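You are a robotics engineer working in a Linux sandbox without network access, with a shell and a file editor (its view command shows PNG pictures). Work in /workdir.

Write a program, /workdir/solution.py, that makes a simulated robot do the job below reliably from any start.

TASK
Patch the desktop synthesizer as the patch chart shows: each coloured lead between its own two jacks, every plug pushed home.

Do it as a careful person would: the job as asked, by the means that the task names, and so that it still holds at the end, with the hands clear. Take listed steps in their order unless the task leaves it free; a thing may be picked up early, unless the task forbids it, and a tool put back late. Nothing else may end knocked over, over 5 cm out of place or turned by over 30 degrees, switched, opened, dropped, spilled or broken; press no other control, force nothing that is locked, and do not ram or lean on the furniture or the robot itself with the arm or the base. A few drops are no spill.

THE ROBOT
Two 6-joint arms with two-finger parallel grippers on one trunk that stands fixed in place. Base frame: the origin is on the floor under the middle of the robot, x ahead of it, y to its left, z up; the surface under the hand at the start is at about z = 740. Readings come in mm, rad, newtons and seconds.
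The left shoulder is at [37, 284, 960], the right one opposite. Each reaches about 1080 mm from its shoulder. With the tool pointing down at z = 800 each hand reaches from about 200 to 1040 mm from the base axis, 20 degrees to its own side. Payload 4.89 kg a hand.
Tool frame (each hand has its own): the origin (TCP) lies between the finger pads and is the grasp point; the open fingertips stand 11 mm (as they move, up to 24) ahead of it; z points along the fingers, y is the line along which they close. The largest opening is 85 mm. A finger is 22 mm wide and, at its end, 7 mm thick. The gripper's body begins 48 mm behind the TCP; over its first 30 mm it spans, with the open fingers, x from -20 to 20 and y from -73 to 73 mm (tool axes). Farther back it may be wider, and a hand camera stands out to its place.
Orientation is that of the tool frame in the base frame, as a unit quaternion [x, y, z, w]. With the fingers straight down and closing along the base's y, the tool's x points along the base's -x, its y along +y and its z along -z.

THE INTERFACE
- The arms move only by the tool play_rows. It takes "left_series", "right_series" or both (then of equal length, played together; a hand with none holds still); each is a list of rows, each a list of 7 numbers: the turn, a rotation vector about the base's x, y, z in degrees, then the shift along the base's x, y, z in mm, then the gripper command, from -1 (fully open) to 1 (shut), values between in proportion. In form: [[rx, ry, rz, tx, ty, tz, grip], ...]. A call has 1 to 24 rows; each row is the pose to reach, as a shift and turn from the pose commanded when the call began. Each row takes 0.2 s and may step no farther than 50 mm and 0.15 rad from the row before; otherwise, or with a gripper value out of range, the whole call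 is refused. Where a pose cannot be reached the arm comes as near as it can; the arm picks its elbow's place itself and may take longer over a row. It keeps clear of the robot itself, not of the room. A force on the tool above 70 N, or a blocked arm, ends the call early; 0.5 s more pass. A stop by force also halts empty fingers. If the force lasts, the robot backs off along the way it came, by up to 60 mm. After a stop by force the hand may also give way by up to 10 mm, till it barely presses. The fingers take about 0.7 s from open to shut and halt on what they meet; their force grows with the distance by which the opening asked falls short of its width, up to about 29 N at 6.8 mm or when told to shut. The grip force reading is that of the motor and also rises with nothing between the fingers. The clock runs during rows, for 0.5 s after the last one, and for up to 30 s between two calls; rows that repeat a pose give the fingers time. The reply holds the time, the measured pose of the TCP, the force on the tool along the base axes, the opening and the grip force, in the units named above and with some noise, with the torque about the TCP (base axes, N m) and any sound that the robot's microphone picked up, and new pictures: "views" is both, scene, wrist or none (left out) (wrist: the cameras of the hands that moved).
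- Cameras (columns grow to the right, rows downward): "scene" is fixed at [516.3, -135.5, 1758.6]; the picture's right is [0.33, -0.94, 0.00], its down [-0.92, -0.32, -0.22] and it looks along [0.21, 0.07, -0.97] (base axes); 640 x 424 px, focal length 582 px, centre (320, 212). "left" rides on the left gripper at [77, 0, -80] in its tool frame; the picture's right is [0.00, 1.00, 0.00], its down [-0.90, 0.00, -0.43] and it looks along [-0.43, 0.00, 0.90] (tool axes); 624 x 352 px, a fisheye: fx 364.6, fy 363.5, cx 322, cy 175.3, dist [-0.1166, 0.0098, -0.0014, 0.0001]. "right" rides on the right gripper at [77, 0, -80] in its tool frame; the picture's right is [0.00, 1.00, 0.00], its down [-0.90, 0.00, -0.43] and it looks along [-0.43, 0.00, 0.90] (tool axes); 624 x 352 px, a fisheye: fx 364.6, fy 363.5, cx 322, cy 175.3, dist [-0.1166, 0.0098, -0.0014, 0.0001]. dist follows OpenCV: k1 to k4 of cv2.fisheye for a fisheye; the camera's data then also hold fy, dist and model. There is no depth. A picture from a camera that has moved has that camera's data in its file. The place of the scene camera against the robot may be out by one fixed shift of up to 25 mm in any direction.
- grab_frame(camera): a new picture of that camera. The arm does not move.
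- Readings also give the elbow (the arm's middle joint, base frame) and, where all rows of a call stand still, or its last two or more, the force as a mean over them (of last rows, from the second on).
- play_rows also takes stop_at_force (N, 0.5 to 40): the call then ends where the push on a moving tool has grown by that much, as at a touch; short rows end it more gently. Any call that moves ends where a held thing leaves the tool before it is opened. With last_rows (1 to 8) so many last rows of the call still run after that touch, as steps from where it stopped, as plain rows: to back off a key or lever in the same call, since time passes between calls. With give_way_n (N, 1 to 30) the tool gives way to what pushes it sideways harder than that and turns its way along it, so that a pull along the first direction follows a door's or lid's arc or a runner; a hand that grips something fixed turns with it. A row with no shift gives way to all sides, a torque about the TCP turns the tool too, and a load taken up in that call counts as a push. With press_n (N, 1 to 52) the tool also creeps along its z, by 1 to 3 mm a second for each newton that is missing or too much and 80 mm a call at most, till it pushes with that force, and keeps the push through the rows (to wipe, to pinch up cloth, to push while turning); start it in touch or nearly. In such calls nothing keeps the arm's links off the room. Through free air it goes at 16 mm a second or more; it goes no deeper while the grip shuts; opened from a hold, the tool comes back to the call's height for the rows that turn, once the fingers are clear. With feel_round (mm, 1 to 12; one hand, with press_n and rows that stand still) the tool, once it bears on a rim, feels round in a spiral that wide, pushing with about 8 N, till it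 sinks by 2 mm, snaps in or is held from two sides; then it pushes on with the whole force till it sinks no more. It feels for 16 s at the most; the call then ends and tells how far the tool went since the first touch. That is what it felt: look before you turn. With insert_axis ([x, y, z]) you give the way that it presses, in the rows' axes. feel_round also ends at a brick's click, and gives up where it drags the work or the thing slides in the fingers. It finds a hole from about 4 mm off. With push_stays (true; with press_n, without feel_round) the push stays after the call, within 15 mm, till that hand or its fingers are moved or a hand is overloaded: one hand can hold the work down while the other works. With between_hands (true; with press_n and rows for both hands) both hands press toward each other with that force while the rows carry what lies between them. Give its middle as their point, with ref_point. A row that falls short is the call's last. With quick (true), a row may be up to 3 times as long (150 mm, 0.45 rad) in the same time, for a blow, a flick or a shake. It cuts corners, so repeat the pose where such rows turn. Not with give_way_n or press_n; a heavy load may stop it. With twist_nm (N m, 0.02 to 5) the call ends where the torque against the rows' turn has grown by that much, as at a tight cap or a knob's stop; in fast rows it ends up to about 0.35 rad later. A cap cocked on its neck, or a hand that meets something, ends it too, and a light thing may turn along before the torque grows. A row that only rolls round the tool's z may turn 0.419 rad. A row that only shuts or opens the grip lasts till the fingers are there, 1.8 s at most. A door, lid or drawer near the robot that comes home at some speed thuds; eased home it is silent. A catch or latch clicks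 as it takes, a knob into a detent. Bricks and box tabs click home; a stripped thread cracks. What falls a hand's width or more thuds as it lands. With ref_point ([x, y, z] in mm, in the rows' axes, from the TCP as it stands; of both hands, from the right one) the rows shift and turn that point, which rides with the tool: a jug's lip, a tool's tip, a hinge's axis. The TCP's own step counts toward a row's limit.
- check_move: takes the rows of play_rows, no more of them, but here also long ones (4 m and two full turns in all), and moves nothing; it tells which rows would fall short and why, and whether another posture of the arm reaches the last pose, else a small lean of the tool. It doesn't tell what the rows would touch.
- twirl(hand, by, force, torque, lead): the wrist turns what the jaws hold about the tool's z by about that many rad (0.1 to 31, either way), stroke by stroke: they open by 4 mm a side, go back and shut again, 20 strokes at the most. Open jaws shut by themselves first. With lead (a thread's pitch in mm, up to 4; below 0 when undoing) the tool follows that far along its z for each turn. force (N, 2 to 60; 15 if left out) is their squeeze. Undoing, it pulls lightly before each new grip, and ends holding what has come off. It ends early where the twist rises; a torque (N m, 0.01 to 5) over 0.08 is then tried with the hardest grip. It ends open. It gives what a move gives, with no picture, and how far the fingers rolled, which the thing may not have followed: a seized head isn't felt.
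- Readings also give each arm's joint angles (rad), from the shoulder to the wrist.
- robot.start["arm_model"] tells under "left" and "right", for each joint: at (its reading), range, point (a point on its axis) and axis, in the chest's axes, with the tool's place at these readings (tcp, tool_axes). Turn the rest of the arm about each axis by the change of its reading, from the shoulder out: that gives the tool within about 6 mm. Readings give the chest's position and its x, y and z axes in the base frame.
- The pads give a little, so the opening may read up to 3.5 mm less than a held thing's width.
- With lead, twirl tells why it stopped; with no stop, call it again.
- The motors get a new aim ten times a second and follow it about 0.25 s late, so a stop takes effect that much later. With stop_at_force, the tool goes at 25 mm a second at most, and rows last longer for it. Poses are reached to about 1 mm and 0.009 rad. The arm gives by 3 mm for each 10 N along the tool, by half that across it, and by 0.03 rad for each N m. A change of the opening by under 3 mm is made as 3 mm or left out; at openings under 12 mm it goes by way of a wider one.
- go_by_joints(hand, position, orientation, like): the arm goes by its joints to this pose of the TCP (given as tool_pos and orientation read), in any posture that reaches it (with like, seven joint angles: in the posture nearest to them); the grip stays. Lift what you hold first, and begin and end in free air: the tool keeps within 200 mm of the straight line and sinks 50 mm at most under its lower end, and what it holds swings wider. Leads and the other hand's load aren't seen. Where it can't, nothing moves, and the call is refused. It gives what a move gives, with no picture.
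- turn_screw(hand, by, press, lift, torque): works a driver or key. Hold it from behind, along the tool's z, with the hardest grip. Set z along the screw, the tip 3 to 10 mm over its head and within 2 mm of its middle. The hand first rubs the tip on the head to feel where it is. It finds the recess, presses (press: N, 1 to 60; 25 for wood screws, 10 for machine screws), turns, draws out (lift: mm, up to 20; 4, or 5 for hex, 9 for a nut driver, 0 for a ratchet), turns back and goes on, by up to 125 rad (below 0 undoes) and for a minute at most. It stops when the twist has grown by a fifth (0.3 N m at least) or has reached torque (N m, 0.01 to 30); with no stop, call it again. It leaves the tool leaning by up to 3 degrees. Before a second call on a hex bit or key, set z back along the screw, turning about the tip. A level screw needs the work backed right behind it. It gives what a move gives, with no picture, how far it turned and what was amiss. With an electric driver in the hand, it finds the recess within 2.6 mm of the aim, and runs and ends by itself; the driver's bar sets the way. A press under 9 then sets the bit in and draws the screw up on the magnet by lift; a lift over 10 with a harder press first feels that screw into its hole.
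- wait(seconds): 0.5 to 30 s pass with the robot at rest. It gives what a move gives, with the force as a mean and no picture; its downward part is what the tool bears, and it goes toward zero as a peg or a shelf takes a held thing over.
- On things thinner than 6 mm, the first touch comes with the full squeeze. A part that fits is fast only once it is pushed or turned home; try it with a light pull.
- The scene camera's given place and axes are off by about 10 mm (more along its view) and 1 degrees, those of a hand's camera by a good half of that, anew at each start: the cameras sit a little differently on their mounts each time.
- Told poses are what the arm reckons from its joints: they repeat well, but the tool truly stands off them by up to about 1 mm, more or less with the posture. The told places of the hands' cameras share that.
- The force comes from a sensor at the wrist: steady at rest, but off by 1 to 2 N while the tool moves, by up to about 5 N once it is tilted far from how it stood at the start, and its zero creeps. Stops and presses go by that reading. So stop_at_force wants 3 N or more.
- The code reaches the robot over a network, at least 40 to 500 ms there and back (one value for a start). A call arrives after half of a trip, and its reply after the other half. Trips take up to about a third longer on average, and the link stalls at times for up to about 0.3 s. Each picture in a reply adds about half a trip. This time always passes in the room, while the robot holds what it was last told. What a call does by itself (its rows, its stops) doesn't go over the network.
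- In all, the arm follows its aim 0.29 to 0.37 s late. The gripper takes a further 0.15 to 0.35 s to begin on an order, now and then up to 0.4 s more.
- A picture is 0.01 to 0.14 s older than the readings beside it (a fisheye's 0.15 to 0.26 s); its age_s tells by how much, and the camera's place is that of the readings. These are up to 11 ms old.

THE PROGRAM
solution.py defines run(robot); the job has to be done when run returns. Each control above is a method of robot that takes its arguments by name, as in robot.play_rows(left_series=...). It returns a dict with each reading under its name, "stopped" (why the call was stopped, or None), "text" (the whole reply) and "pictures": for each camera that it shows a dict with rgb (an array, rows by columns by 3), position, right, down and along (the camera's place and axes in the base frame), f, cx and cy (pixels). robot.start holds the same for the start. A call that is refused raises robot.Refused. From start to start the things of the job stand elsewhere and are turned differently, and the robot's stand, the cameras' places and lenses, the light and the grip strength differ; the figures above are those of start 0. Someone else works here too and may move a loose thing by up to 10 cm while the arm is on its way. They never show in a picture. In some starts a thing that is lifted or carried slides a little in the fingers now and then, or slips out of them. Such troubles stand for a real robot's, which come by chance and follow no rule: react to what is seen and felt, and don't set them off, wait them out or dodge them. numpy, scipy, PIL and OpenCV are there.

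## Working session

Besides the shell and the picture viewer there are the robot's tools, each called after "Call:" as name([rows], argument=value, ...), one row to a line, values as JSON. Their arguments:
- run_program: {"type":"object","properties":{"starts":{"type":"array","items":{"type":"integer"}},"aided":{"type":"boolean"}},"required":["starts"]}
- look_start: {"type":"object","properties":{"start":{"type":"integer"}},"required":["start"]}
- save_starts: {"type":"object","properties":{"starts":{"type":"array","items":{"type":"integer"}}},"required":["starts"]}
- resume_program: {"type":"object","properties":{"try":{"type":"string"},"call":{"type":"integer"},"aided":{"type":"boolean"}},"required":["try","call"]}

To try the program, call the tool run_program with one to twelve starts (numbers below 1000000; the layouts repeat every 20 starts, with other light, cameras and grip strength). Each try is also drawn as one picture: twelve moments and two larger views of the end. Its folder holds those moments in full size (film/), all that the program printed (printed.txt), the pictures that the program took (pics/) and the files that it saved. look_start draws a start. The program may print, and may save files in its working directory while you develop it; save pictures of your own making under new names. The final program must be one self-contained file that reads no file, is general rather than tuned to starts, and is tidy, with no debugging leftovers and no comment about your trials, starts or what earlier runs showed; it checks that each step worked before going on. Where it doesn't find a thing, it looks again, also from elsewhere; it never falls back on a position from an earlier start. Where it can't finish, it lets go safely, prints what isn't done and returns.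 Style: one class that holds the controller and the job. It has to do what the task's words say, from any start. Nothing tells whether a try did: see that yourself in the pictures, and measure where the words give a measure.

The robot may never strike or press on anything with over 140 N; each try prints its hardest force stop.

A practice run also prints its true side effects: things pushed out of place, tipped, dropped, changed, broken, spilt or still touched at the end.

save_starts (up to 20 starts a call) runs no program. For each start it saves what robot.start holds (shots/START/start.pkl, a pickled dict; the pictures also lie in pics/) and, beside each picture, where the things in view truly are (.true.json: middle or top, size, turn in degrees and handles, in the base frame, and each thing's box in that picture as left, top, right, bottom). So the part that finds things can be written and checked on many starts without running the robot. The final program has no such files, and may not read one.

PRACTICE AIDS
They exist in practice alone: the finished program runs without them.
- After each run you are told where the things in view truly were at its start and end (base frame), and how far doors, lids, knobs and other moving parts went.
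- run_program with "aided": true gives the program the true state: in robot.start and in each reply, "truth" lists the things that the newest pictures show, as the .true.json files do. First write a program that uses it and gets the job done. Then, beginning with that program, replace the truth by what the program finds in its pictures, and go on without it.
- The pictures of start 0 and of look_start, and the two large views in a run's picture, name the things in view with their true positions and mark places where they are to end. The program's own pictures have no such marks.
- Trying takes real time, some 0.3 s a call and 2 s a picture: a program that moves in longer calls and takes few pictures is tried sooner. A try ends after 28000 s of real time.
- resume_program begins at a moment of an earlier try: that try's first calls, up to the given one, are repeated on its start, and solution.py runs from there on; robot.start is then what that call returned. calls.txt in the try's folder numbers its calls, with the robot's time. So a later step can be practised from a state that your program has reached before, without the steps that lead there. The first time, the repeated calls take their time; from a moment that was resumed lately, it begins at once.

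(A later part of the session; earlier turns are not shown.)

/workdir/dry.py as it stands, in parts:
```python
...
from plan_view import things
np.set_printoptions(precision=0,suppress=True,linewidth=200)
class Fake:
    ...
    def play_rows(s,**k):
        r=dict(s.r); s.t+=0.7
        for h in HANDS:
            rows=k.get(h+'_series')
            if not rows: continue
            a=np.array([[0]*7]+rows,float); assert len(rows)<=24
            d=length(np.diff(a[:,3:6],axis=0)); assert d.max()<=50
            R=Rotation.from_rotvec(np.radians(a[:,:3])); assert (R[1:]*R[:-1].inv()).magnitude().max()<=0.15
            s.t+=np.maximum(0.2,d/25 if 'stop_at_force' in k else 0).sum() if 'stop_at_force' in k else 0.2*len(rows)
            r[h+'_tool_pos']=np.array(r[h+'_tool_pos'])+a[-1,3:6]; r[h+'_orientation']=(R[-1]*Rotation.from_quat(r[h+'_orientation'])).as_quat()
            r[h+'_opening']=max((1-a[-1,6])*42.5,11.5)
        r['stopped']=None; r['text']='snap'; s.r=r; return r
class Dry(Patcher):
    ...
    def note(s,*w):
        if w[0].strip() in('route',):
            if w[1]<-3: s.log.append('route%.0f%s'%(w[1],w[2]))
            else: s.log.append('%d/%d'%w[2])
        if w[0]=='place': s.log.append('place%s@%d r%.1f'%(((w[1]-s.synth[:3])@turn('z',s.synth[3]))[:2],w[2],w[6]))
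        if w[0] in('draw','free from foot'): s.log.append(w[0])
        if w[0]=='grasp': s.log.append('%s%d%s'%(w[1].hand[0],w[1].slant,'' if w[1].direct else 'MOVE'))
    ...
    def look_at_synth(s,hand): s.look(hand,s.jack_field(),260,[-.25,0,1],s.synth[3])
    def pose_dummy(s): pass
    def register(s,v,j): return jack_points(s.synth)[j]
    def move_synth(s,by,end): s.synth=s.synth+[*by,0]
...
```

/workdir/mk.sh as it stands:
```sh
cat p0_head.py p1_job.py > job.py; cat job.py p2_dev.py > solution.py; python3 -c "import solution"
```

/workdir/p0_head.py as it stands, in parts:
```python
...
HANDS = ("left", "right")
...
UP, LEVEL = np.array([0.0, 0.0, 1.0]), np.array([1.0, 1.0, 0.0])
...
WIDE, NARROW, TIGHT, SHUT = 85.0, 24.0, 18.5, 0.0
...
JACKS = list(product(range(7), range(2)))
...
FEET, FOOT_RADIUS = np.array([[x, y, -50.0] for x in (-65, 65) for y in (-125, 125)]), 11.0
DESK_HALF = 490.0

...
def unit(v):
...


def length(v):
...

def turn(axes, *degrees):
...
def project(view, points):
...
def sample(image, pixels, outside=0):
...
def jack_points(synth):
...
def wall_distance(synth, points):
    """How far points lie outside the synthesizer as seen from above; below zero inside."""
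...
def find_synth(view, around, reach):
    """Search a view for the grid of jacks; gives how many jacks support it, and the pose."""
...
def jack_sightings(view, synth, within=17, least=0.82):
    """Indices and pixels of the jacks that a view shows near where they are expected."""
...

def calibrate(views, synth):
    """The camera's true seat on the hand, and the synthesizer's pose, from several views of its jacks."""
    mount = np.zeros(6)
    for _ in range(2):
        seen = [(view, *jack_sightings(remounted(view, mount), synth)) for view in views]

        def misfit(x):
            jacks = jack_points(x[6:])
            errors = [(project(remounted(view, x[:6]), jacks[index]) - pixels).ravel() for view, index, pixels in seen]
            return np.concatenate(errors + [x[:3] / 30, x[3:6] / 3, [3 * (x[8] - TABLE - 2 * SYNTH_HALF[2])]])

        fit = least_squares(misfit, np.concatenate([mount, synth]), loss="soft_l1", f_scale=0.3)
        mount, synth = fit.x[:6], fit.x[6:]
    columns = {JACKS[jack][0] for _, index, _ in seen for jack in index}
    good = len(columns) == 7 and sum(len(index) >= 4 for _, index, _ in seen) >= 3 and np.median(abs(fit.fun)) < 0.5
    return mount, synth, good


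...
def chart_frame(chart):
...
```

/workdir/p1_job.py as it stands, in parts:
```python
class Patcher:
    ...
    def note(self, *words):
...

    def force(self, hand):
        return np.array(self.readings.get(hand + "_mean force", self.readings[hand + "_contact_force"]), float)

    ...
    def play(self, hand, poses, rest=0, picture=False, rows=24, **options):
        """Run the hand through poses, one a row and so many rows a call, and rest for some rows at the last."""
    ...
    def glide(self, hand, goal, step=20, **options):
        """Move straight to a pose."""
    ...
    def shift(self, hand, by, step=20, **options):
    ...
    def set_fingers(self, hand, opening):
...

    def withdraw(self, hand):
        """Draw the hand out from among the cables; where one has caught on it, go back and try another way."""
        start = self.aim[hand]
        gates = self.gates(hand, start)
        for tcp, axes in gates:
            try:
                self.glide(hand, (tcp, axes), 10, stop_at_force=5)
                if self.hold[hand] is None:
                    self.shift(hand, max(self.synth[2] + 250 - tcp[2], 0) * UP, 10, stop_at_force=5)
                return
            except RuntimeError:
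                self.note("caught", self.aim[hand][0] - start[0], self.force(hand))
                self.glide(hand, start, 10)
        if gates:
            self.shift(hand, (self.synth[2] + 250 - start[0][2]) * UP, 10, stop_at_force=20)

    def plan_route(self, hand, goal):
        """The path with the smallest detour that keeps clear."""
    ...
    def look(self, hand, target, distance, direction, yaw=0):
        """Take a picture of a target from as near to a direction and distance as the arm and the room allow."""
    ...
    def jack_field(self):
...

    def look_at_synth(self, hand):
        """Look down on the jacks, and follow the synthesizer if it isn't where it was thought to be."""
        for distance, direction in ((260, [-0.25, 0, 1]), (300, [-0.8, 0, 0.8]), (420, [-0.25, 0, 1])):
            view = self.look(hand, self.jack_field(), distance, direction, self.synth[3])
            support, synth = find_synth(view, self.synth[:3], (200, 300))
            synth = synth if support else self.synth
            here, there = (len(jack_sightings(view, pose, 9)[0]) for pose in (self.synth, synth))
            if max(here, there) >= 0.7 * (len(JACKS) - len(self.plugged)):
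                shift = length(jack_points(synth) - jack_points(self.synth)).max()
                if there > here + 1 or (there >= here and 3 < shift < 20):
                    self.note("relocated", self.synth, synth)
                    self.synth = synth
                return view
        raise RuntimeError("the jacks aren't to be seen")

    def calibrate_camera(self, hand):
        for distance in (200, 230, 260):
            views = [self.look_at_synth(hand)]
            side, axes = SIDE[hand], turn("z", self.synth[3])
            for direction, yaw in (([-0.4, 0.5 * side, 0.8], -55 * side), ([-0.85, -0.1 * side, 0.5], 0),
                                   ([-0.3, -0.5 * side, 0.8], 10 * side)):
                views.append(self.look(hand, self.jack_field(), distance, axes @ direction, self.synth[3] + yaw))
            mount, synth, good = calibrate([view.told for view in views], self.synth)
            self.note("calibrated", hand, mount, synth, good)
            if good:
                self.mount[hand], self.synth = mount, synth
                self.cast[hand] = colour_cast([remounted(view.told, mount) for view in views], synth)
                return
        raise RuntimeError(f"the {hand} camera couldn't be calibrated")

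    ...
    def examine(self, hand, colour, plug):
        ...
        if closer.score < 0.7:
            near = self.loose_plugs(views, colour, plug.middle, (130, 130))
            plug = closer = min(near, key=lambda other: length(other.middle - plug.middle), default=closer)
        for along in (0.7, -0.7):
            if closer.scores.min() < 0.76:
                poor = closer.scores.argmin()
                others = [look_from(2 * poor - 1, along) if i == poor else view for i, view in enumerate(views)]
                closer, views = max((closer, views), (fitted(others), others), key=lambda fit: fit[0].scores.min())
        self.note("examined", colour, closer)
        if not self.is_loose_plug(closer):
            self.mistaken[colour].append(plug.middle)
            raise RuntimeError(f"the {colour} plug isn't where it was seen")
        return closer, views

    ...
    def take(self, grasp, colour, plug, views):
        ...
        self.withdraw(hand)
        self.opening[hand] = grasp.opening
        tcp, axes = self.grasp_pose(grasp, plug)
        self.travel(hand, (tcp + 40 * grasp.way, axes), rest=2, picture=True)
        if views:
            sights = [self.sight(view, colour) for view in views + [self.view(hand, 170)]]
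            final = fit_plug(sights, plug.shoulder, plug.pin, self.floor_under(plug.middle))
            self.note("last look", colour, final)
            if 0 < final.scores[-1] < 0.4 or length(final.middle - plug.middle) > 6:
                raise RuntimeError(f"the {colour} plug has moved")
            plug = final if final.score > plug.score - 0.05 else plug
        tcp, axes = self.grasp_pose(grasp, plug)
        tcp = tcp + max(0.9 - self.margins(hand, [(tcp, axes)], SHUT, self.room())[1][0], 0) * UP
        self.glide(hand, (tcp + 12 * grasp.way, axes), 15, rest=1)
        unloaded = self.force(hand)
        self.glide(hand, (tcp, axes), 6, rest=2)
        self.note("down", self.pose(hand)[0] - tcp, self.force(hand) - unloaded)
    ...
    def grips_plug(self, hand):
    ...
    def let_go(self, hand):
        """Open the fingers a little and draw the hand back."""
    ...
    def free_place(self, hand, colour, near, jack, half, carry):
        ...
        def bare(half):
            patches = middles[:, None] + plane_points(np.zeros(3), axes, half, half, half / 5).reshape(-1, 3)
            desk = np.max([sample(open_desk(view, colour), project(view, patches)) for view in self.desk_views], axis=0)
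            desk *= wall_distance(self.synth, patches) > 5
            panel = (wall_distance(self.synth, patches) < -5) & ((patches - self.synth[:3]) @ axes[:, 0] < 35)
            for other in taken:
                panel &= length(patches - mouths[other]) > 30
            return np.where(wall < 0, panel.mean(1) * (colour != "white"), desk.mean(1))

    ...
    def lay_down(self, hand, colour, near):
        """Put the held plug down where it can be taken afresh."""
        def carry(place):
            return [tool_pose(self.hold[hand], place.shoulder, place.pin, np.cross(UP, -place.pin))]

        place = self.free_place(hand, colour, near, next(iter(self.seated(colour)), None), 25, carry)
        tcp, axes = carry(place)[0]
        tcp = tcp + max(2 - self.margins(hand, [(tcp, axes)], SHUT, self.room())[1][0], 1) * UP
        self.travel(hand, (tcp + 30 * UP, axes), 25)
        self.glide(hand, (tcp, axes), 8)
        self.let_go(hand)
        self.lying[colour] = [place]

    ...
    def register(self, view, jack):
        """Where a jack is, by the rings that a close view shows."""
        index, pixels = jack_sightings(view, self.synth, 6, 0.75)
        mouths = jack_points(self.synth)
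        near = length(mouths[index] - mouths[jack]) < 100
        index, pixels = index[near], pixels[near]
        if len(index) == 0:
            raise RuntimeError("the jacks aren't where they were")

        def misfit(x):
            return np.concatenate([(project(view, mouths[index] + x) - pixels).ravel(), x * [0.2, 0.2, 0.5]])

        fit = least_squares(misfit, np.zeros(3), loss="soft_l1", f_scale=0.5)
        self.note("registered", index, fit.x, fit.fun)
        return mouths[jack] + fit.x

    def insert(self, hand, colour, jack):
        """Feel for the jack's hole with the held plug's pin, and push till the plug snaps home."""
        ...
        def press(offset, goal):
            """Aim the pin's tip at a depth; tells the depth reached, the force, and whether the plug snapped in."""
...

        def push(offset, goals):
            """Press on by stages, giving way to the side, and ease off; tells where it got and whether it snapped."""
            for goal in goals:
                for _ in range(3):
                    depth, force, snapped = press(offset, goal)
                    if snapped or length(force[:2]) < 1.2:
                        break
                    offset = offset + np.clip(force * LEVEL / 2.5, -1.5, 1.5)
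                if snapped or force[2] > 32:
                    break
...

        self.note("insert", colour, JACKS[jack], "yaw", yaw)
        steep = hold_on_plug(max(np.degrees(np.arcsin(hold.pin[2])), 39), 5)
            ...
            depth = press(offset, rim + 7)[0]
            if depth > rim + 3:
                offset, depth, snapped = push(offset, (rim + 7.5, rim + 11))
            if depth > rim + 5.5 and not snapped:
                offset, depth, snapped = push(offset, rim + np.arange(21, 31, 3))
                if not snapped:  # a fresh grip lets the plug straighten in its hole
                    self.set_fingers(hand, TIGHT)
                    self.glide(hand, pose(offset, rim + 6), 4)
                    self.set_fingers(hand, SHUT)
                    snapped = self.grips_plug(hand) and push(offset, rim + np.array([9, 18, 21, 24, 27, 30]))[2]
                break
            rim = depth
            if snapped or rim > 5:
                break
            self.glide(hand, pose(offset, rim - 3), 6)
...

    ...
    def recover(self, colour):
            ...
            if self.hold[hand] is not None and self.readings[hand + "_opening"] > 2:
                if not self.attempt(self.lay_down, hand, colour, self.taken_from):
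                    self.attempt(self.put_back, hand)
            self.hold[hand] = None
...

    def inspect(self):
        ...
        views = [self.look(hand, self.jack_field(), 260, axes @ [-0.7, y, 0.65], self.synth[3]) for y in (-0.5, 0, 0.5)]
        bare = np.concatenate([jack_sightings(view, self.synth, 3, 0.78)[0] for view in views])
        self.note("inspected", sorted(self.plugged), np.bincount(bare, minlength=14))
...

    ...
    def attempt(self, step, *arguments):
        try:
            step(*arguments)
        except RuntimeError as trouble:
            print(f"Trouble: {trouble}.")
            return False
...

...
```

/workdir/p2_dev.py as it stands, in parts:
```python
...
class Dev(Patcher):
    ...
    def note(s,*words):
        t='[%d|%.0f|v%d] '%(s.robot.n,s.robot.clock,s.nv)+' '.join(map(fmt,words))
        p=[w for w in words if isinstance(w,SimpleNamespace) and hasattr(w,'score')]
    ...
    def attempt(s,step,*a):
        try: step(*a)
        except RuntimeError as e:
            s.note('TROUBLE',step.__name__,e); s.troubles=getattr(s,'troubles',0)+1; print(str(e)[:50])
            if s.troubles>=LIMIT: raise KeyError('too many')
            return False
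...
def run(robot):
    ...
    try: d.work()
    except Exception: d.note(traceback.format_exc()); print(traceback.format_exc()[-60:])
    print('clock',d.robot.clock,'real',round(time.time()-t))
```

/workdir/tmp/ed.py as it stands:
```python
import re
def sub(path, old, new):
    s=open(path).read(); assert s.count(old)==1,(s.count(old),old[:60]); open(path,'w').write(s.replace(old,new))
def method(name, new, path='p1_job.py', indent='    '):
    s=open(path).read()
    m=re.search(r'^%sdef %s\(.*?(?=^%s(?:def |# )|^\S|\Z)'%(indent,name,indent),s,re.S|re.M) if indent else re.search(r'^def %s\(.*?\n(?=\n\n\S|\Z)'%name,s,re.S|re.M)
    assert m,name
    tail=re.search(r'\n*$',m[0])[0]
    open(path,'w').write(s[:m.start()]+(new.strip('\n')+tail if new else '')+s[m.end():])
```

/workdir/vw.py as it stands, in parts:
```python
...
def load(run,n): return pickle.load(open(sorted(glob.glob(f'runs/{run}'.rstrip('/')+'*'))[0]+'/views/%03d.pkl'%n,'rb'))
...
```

View /workdir/tmp/a.png

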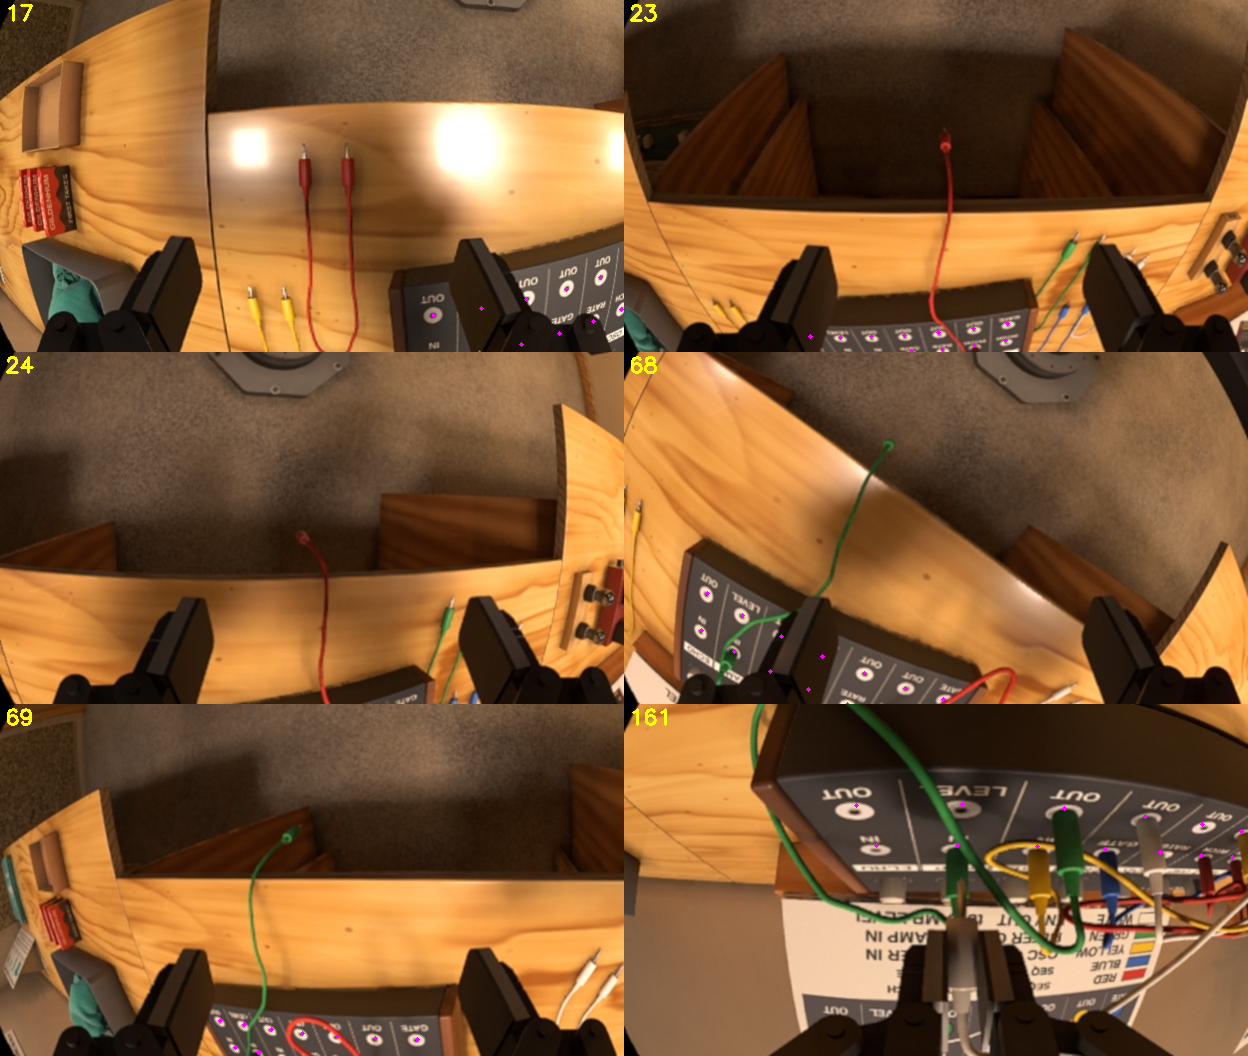

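```bash
cd /workdir && cat > t20.py <<'E'
from vw import *
for d in sorted(glob.glob('runs/017_*')):
    res=[]
    for n in range(10,22):
        v=load(d[5:]+'/',n)
        if v.chart is None: continue
        foot,_=chart_frame(v.chart); ax=turn('z',v.chart[2])
        xs=np.arange(-450,-250,1.); ys=np.arange(-400,401,20.)
        pts=foot+np.stack(np.broadcast_arrays(xs[:,None],ys[None],-54),-1)@ax.T
        px=project(v,pts); ok=(px[...,0]>0)&(px[...,0]<623)&(px[...,1]>0)&(px[...,1]<351)
        r=sample(v.rgb[...,0].astype(np.float32),px); f=sample(v.fingers.astype(np.float32),px)
        g=np.diff(cv2.GaussianBlur(r,(1,5),1),axis=0)
        for j in range(len(ys)):
            i=g[:,j].argmax()
            if ok[max(i-5,0):i+6,j].all() and f[max(i-5,0):i+6,j].max()==0 and g[i,j]>15: res.append(xs[i])
    print(d[5:],v.chart.round(1),np.percentile(res,[25,50,75]),len(res),'synth',v.synth.round())
E
python3 t20.py; python3 sm.py runs/017_start29 245 600 | cut -c1-150 | grep -v "route 0\|PRESS" | sed 's/bare 1.00 //; s/side_z 0.00 //; s/ est tilt.*//; s/examined/ex/'; grep "last look white" runs/017_start29/notes.txt | cut -c1-170
```

```text
017_start21 [9.016e+02 1.100e+00 3.000e-01] [-351. -350. -348.] 165 synth [751. -17. 790.   0.]
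017_start22 [804.6  49.9  -0. ] [-354. -353. -353.] 145 synth [631.  57. 790.   9.]
017_start24 [ 9.560e+02 -1.493e+02  6.000e-01] [-356. -354. -353.] 236 synth [ 812. -148.  790.    5.]
017_start26 [ 8.988e+02 -4.940e+01  2.000e-01] [-348. -347. -347.] 221 synth [738. -40. 790.  -3.]
017_start28 [ 9.569e+02 -9.980e+01  3.000e-01] [-358. -357. -356.] 201 synth [818. -93. 789.   8.]
017_start29 [ 9.023e+02 -2.000e-01  1.000e-01] [-352. -351. -350.] 197 synth [786.   8. 790.  -4.]
017_start30 [ 7.991e+02 -5.080e+01  3.000e-01] [-349. -348. -346.] 149 synth [644. -35. 790.   0.]
017_start31 [ 8.039e+02 -1.000e-01  1.000e+00] [-353. -350. -348.] 162 synth [631. -15. 790.   1.]
017_start32 [ 9.04e+02 -5.18e+01  4.00e-01] [-353. -352. -351.] 181 synth [735. -60. 790.  -4.]
017_start33 [ 9.532e+02 -9.930e+01  5.000e-01] [-354. -353. -352.] 236 synth [ 788. -101.  790.    7.]
[245|704|v78] ex yellow mid [ 599.5 -257.1 745.9] head 174 el 0.0 sc 0.87 [0.86 0.85] || yel along -1.6 side 0.7 z -0.1 tilt 90
[245|704|v78] grasp right slant 50 depth 5 cost -7.8
[250|714|v79] insert yellow (4, 0) yaw -3.58
[254|732|v79] H yel [ 0.04 0.41 -1.16] tilt 0 yaw 89.00
[281|771|v80] TROUBLE advance the yellow plug didn't go into its jack
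[281|771|v80] place [ 602.74 -280.65 745.9 ] 180 rating 1.00 beyond 0.00
[297|828|v87] ex yellow mid [ 606.9 -281.7 750.5] head 173 el 7.0 sc 0.81 [0.82 0.78] || yel along -2.1 side 1.2 z -0.3 tilt 97
[297|828|v87] grasp right slant 45 depth 8 cost -8.3
[302|839|v88] insert yellow (4, 0) yaw -3.58
[306|857|v88] H yel [ 0.2 0.62 -1.56] tilt 0 yaw 172.00
[324|901|v94] ex yellow mid [ 652.3 -167.5 745.9] head 245 el 0.0 sc 0.87 [0.86 0.86] || yel along 0.1 side 0.6 z -0.1 tilt 90
[324|901|v94] grasp right slant 0 depth 5 cost 17.8
[329|912|v95] place [ 664.5 -254.45 745.9 ] 180 rating 0.96 beyond -3.76
[340|941|v100] ex yellow mid [ 665.6 -253.9 745.9] head 229 el 0.0 sc 0.88 [0.84 0.88] || yel along 0.1 side 0.5 z -0.1 tilt 90
[340|941|v100] grasp right slant 39 depth 5 cost -6.8
[346|954|v101] insert yellow (1, 1) yaw -3.58
[351|978|v101] H yel [-0.21 -0.11 -0.95] tilt 5 yaw -120.00
[404|1046|v102] TROUBLE advance the yellow plug didn't go into its jack
[404|1046|v102] place [ 724.38 -258.19 745.9 ] 180 rating 0.96 beyond -19.62
[420|1103|v108] ex yellow mid [ 728.4 -231.5 745.9] head 188 el 0.0 sc 0.84 [0.87 0.78] || yel along -1.3 side 1.0 z -0.1 tilt 90
[420|1103|v108] grasp right slant 39 depth 5 cost -6.3
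[425|1114|v109] insert yellow (1, 1) yaw -3.58
[429|1139|v109] H yel [-0.43 0.45 -1.16] tilt 1 yaw -56.00
[447|1184|v115] ex white mid [674.7 228.4 745.9] head 169 el 0.0 sc 0.88 [0.87 0.87] || whi along -0.8 side 0.1 z -0.1 tilt 90
[447|1184|v115] grasp left slant 27 depth 4 cost 3.0
[453|1198|v116] place [604.61 230.23 745.9 ] 180 rating 0.93 beyond -0.35
[461|1238|v116] insert white (3, 1) yaw -3.58
[464|1252|v116] H whi [-0.12 0.13 -1.32] tilt 13 yaw -2.00
[480|1295|v122] ex white mid [630.2 206.8 745.9] head 168 el 0.0 sc 0.83 [0.82 0.82] || whi along -1.4 side 0.5 z -0.1 tilt 90
[480|1295|v122] grasp left slant 39 depth 5 cost -5.8
[482|1302|v123] TROUBLE advance the white plug has moved
[484|1313|v123] PLAY a move fell short (None)
[484|1313|v123] caught [ 60.82 -12.57 205.79] [ 1.8 1.5 -0.3]
[491|1340|v126] TROUBLE recover the jacks aren't to be seen
[497|1360|v131] ex white mid [629.7 206.7 745.9] head 168 el 0.0 sc 0.85 [0.83 0.84] || whi along -0.9 side 0.7 z -0.1 tilt 90
[497|1360|v131] grasp left slant 39 depth 5 cost -5.8
[499|1367|v132] TROUBLE advance the white plug has moved
[501|1377|v132] PLAY a move fell short (None)
[501|1377|v132] caught [ 61.3 -12.6 207.49] [ 2.2 1.7 -0.4]
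[508|1404|v135] TROUBLE recover the jacks aren't to be seen
[514|1427|v140] ex white mid [630. 206.9 745.9] head 168 el 0.0 sc 0.83 [0.82 0.82] || whi along -1.2 side 0.5 z -0.1 tilt 90
[514|1427|v140] grasp left slant 39 depth 5 cost -5.8
[520|1441|v141] insert white (5, 1) yaw -3.58
[525|1467|v141] H whi [ 0.37 0.05 -1.49] tilt 1 yaw -108.00
[541|1501|v145] TROUBLE inspect the jacks aren't to be seen

[449|1191|v116] last look white mid [674.7 228.4 745.9] head 169 el 0.0 sc 0.82 [0.87 0.86 0.57] free z 746.8 el 1.0 sc 0.83 || whi along -0.8 side 0.0 z -0.1 tilt 90
[482|1302|v123] last look white mid [629.6 206.9 745.9] head 168 el 0.0 sc 0.79 [0.81 0.82 0.39] free z 747.5 el 1.3 sc 0.86 || whi along -0.7 side 0.5 z -0.1 tilt 90
[499|1367|v132] last look white mid [629.2 206.9 745.9] head 168 el 0.0 sc 0.79 [0.84 0.83 0.3 ] free z 747.2 el 1.0 sc 0.85 || whi along -0.4 side 0.7 z -0.1 tilt 90
[516|1434|v141] last look white mid [629.3 207.1 745.9] head 168 el 0.0 sc 0.78 [0.81 0.81 0.45] free z 747.6 el 0.9 sc 0.86 || whi along -0.4 side 0.4 z -0.1 tilt 90
```

```bash
cd /workdir && cp p0_head.py tmp/p0_v4.py && cp p1_job.py tmp/p1_v4.py && cat > tmp/e3.py <<'E'
import sys; sys.path.insert(0,'tmp')
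from ed import *
H,J='p0_head.py','p1_job.py'
sub(H,'DESK_HALF = 490.0','DESK_HALF, DESK_DEPTH = 490.0, 352.0  # how far the desk reaches beside and before the chart')
sub(H,'''def calibrate(views, synth):''','''def follow_synth(view, synth, index, pixels):
    """The synthesizer's pose, slid and turned on the desk to suit some sighted jacks."""
    def moved(x):
        return synth + [x[0], x[1], 0, x[2]]

    def misfit(x):
        return np.append(project(view, jack_points(moved(x))[index]) - pixels, x * [0.05, 0.05, 0.2])

    return moved(least_squares(misfit, np.zeros(3), loss="soft_l1", f_scale=1.5).x)


def calibrate(views, synth):''')
method('look_at_synth','''
    def look_at_synth(self, hand):
        """Look down on the jacks, and follow the synthesizer if it isn't where it was thought to be."""
        free = [jack for jack in range(len(JACKS)) if jack not in self.plugged]
        for distance, direction in ((260, [-0.25, 0, 1]), (300, [-0.8, 0, 0.8]), (420, [-0.25, 0, 1])):
            view = self.look(hand, self.jack_field(), distance, direction, self.synth[3])
            found = find_synth(view, self.synth[:3], (200, 300))[1]
            options = [(pose, *jack_sightings(view, pose, 12)) for pose in (self.synth, found) if pose is not None]
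            pose, index, pixels = max(options, key=lambda o: np.isin(o[1], free).sum() + 1.5 * (o[0] is self.synth))
            if np.isin(index, free).sum() >= 0.7 * len(free) - 1:
                self.note("relocated", self.synth, follow_synth(view, pose, index, pixels), len(index))
                self.synth = follow_synth(view, pose, index, pixels)
                return view
        raise RuntimeError("the jacks aren't to be seen")
''')
method('gates','''
    def clear_part(self, hand, line):
        """As many of the first poses of a line as keep clear of all but the cables."""
        spare = np.delete(self.spare(hand, line), 3, 0)
        return line[:np.cumprod(np.all(spare >= np.minimum(spare[:, :1], 0) - 1, 0)).sum()]

    def gates(self, hand, pose):
        """For a pose among the cables: poses outside that lie straight back from it, along the fingers first."""
        tcp, axes = pose
        if self.spare(hand, [pose])[3, 0] >= 0:
            return []
        back = -axes[:, 2]
        lines = [self.clear_part(hand, [(tcp + by * unit(way), axes) for by in range(0, 300, 10)])
                 for way in (back, back + UP, back + 0.4 * axes[:, 1], back - 0.4 * axes[:, 1], UP)]
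        outside = [self.spare(hand, line)[3] >= 0 for line in lines]
        return [line[out.argmax()] for line, out in zip(lines, outside) if out.any()] or lines[-1][:11][-1:]

    def rise(self, hand, force):
        """Lift the hand above the cables, as far as it can go."""
        tcp, axes = self.aim[hand]
        heights = np.arange(0, max(self.synth[2] + 250 - tcp[2], 1), 10)
        self.play(hand, self.clear_part(hand, [(tcp + height * UP, axes) for height in heights])[1:], stop_at_force=force)
''')
method('withdraw','''
    def withdraw(self, hand):
        """Draw the hand out from among the cables; where one has caught on it, go back and try another way."""
        start = self.aim[hand]
        gates = self.gates(hand, start)
        for gate in gates:
            try:
                self.glide(hand, gate, 10, stop_at_force=5)
                if self.hold[hand] is None:
                    self.rise(hand, 5)
                return
            except RuntimeError:
                self.note("caught", self.aim[hand][0] - start[0], self.force(hand))
                self.glide(hand, start, 10)
        if gates:
            self.rise(hand, 20)
''')
sub(J,'''            if 0 < final.scores[-1] < 0.4 or length(final.middle - plug.middle) > 6:''','''            telling = np.isfinite(sample(sights[-1][1], project(sights[-1][0], plug.middle), np.nan))
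            if (telling and final.scores[-1] < 0.22) or length(final.middle - plug.middle) > 6:''')
sub(J,'''            desk *= wall_distance(self.synth, patches) > 5
''','''            desk *= wall_distance(self.synth, patches) > 5
            desk *= (patches - chart_frame(self.chart)[0]) @ turn("z", self.chart[2])[:, 0] > 15 - DESK_DEPTH
''')
sub(J,'''        self.glide(hand, (tcp, axes), 8)
        self.let_go(hand)
        self.lying[colour] = [place]''','''        self.glide(hand, (tcp, axes), 8)
        self.lying[colour] = [place]
        self.let_go(hand)''')
sub(J,'jack_sightings(view, self.synth, 6, 0.75)','jack_sightings(view, self.synth, 10, 0.75)')
s=open(J).read(); a=s.index('        def push(offset, goals):'); b=s.index('        self.note("insert"')
s=s[:a]+'''        def push(offset, goal):
            """Press on by stages, giving way to the side, till the plug is home or stuck; then ease off."""
            snapped, asides = False, 0
            for _ in range(20):
                depth, force, snap = press(offset, goal)
                snapped, entered = snapped or snap, depth > rim + 5.5
                if snap: self.note("seat")
                if force[2] > (25 if snapped else 32 if entered else 18):
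                    break
                if length(force[:2]) > 1.2 and asides < 2 and not snapped:
                    offset, asides = offset + np.clip(force * LEVEL / 2.5, -1.5, 1.5), asides + 1
                else:
                    goal, asides = goal + max(3.5, (27 - force[2]) / 1.8 * (entered and goal > rim + 9)), 0
            self.note("seat")
            self.glide(hand, pose(offset, depth + 1), 6, rest=1)
            return offset, entered, snapped

'''+s[b:]
a=s.index('            if depth > rim + 3:\n                offset, depth'); b=s.index('        if not snapped:\n            self.shift(hand, 40')
s=s[:a]+'''            if depth > rim + 3:
                offset, entered, snapped = push(offset, rim + 7.5)
                if entered and not snapped:  # a fresh grip lets the plug straighten in its hole
                    self.set_fingers(hand, TIGHT)
                    self.glide(hand, pose(offset, rim + 6), 4)
                    self.set_fingers(hand, SHUT)
                    snapped = self.grips_plug(hand) and push(offset, rim + 10)[2]
                break
            rim = depth
            if rim > 3.5:
                break
            self.glide(hand, pose(offset, rim - 3), 6)
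'''+s[b:]
open(J,'w').write(s)
sub(J,'''                if not self.attempt(self.lay_down, hand, colour, self.taken_from):
''','''                if not self.attempt(self.lay_down, hand, colour, self.taken_from) and self.hold[hand] is not None:
''')
sub(J,'''        self.look_at_synth(hand)
        axes = turn("z", self.synth[3])
        views = [self.look(hand, self.jack_field(), 260''','''        self.attempt(self.look_at_synth, hand)
        axes = turn("z", self.synth[3])
        views = [self.look(hand, self.jack_field(), 260''')
sub(J,'jack_sightings(view, self.synth, 3, 0.78)','jack_sightings(view, self.synth, 4, 0.78)')
sub(J,'''        except RuntimeError as trouble:
            print(f"Trouble''','''        except Exception as trouble:
            print(f"Trouble''')
D='p2_dev.py'
sub(D,"        t='[%d|%.0f|v%d] '","""        if words[0]=='seat' and s.robot.truth:
            h=[h for h in HANDS if s.hold[h]][0]; s.robot.grab_frame(camera=h); T=[x for x in s.robot.truth if 'plug' in x['name']]
            if T: x=min(T,key=lambda x:length(x['centre']-s.pose(h)[0])); words=('  seat z',x['centre'][2],'tilt',x['tilt'])
        t='[%d|%.0f|v%d] '""")
sub(D,"""        except RuntimeError as e:
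            s.note('TROUBLE'""","""        except KeyboardInterrupt: raise
        except Exception as e:
            if not isinstance(e,RuntimeError): s.note(traceback.format_exc())
            s.note('TROUBLE'""")
sub(D,"raise KeyError('too many')","raise KeyboardInterrupt('too many')")
sub(D,"    except Exception: d.note","    except BaseException: d.note")
sub(D,"LIMIT=8","LIMIT=12")
E
python3 tmp/e3.py && sh mk.sh && sed -i "s/np.set_printoptions(precision=0,suppress=True,linewidth=200)/np.set_printoptions(precision=0,suppress=True,linewidth=200)/; s/@turn('z',s.synth\[3\]))\[:2\],w/@turn('z',s.synth[3]))[:2].round().astype(int),w/" dry.py && sed -i "s/r\['stopped'\]=None; r\['text'\]='snap'; s.r=r; return r/r['stopped']=None; r['text']='snap'; s.r=r; return r/" dry.py && python3 - <<'E'
import re
s=open('dry.py').read()
if 'def force' not in s:
    s=s.replace("    def pose_dummy(s): pass\n","    def force(s,h):\n        hold=s.hold[h]\n        if hold is None: return np.zeros(3)\n        t,a=s.pose(h); return UP*2*max(s.synth[2]-(t+a@hold.shoulder)[2],0)*(abs((a@hold.pin)[2])>0.99)\n")
open('dry.py','w').write(s)
E
time OMP_NUM_THREADS=1 python3 dry.py 1 8 9 5
```

```text
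1 ok t=842 place[ -30 -105]@150 r0.9 place[-15   0]@180 r0.7 r10MOVE place[ -30 -270]@180 r1.0 route-3(110, 0)
8 ok t=801 place[-30   0]@90 r0.8 l10MOVE place[-45 240]@210 r0.9
9 ok t=776 place[-45 -90]@150 r0.9 free from foot place[-45   0]@150 r0.7
5 ok t=997 place[ -30 -105]@270 r0.9 place[-30   0]@210 r0.7 r10MOVE place[ -90 -255]@180 r1.0 l10MOVE place[-90 345]@150 r1.0 l10MOVE place[-60 240]@210 r0.9 place[ -90 -270]@180 r1.0 l10MOVE place[-90 360]@150 r1.0
real	1m37.024s
user	2m19.224s
sys	0m4.353s
```

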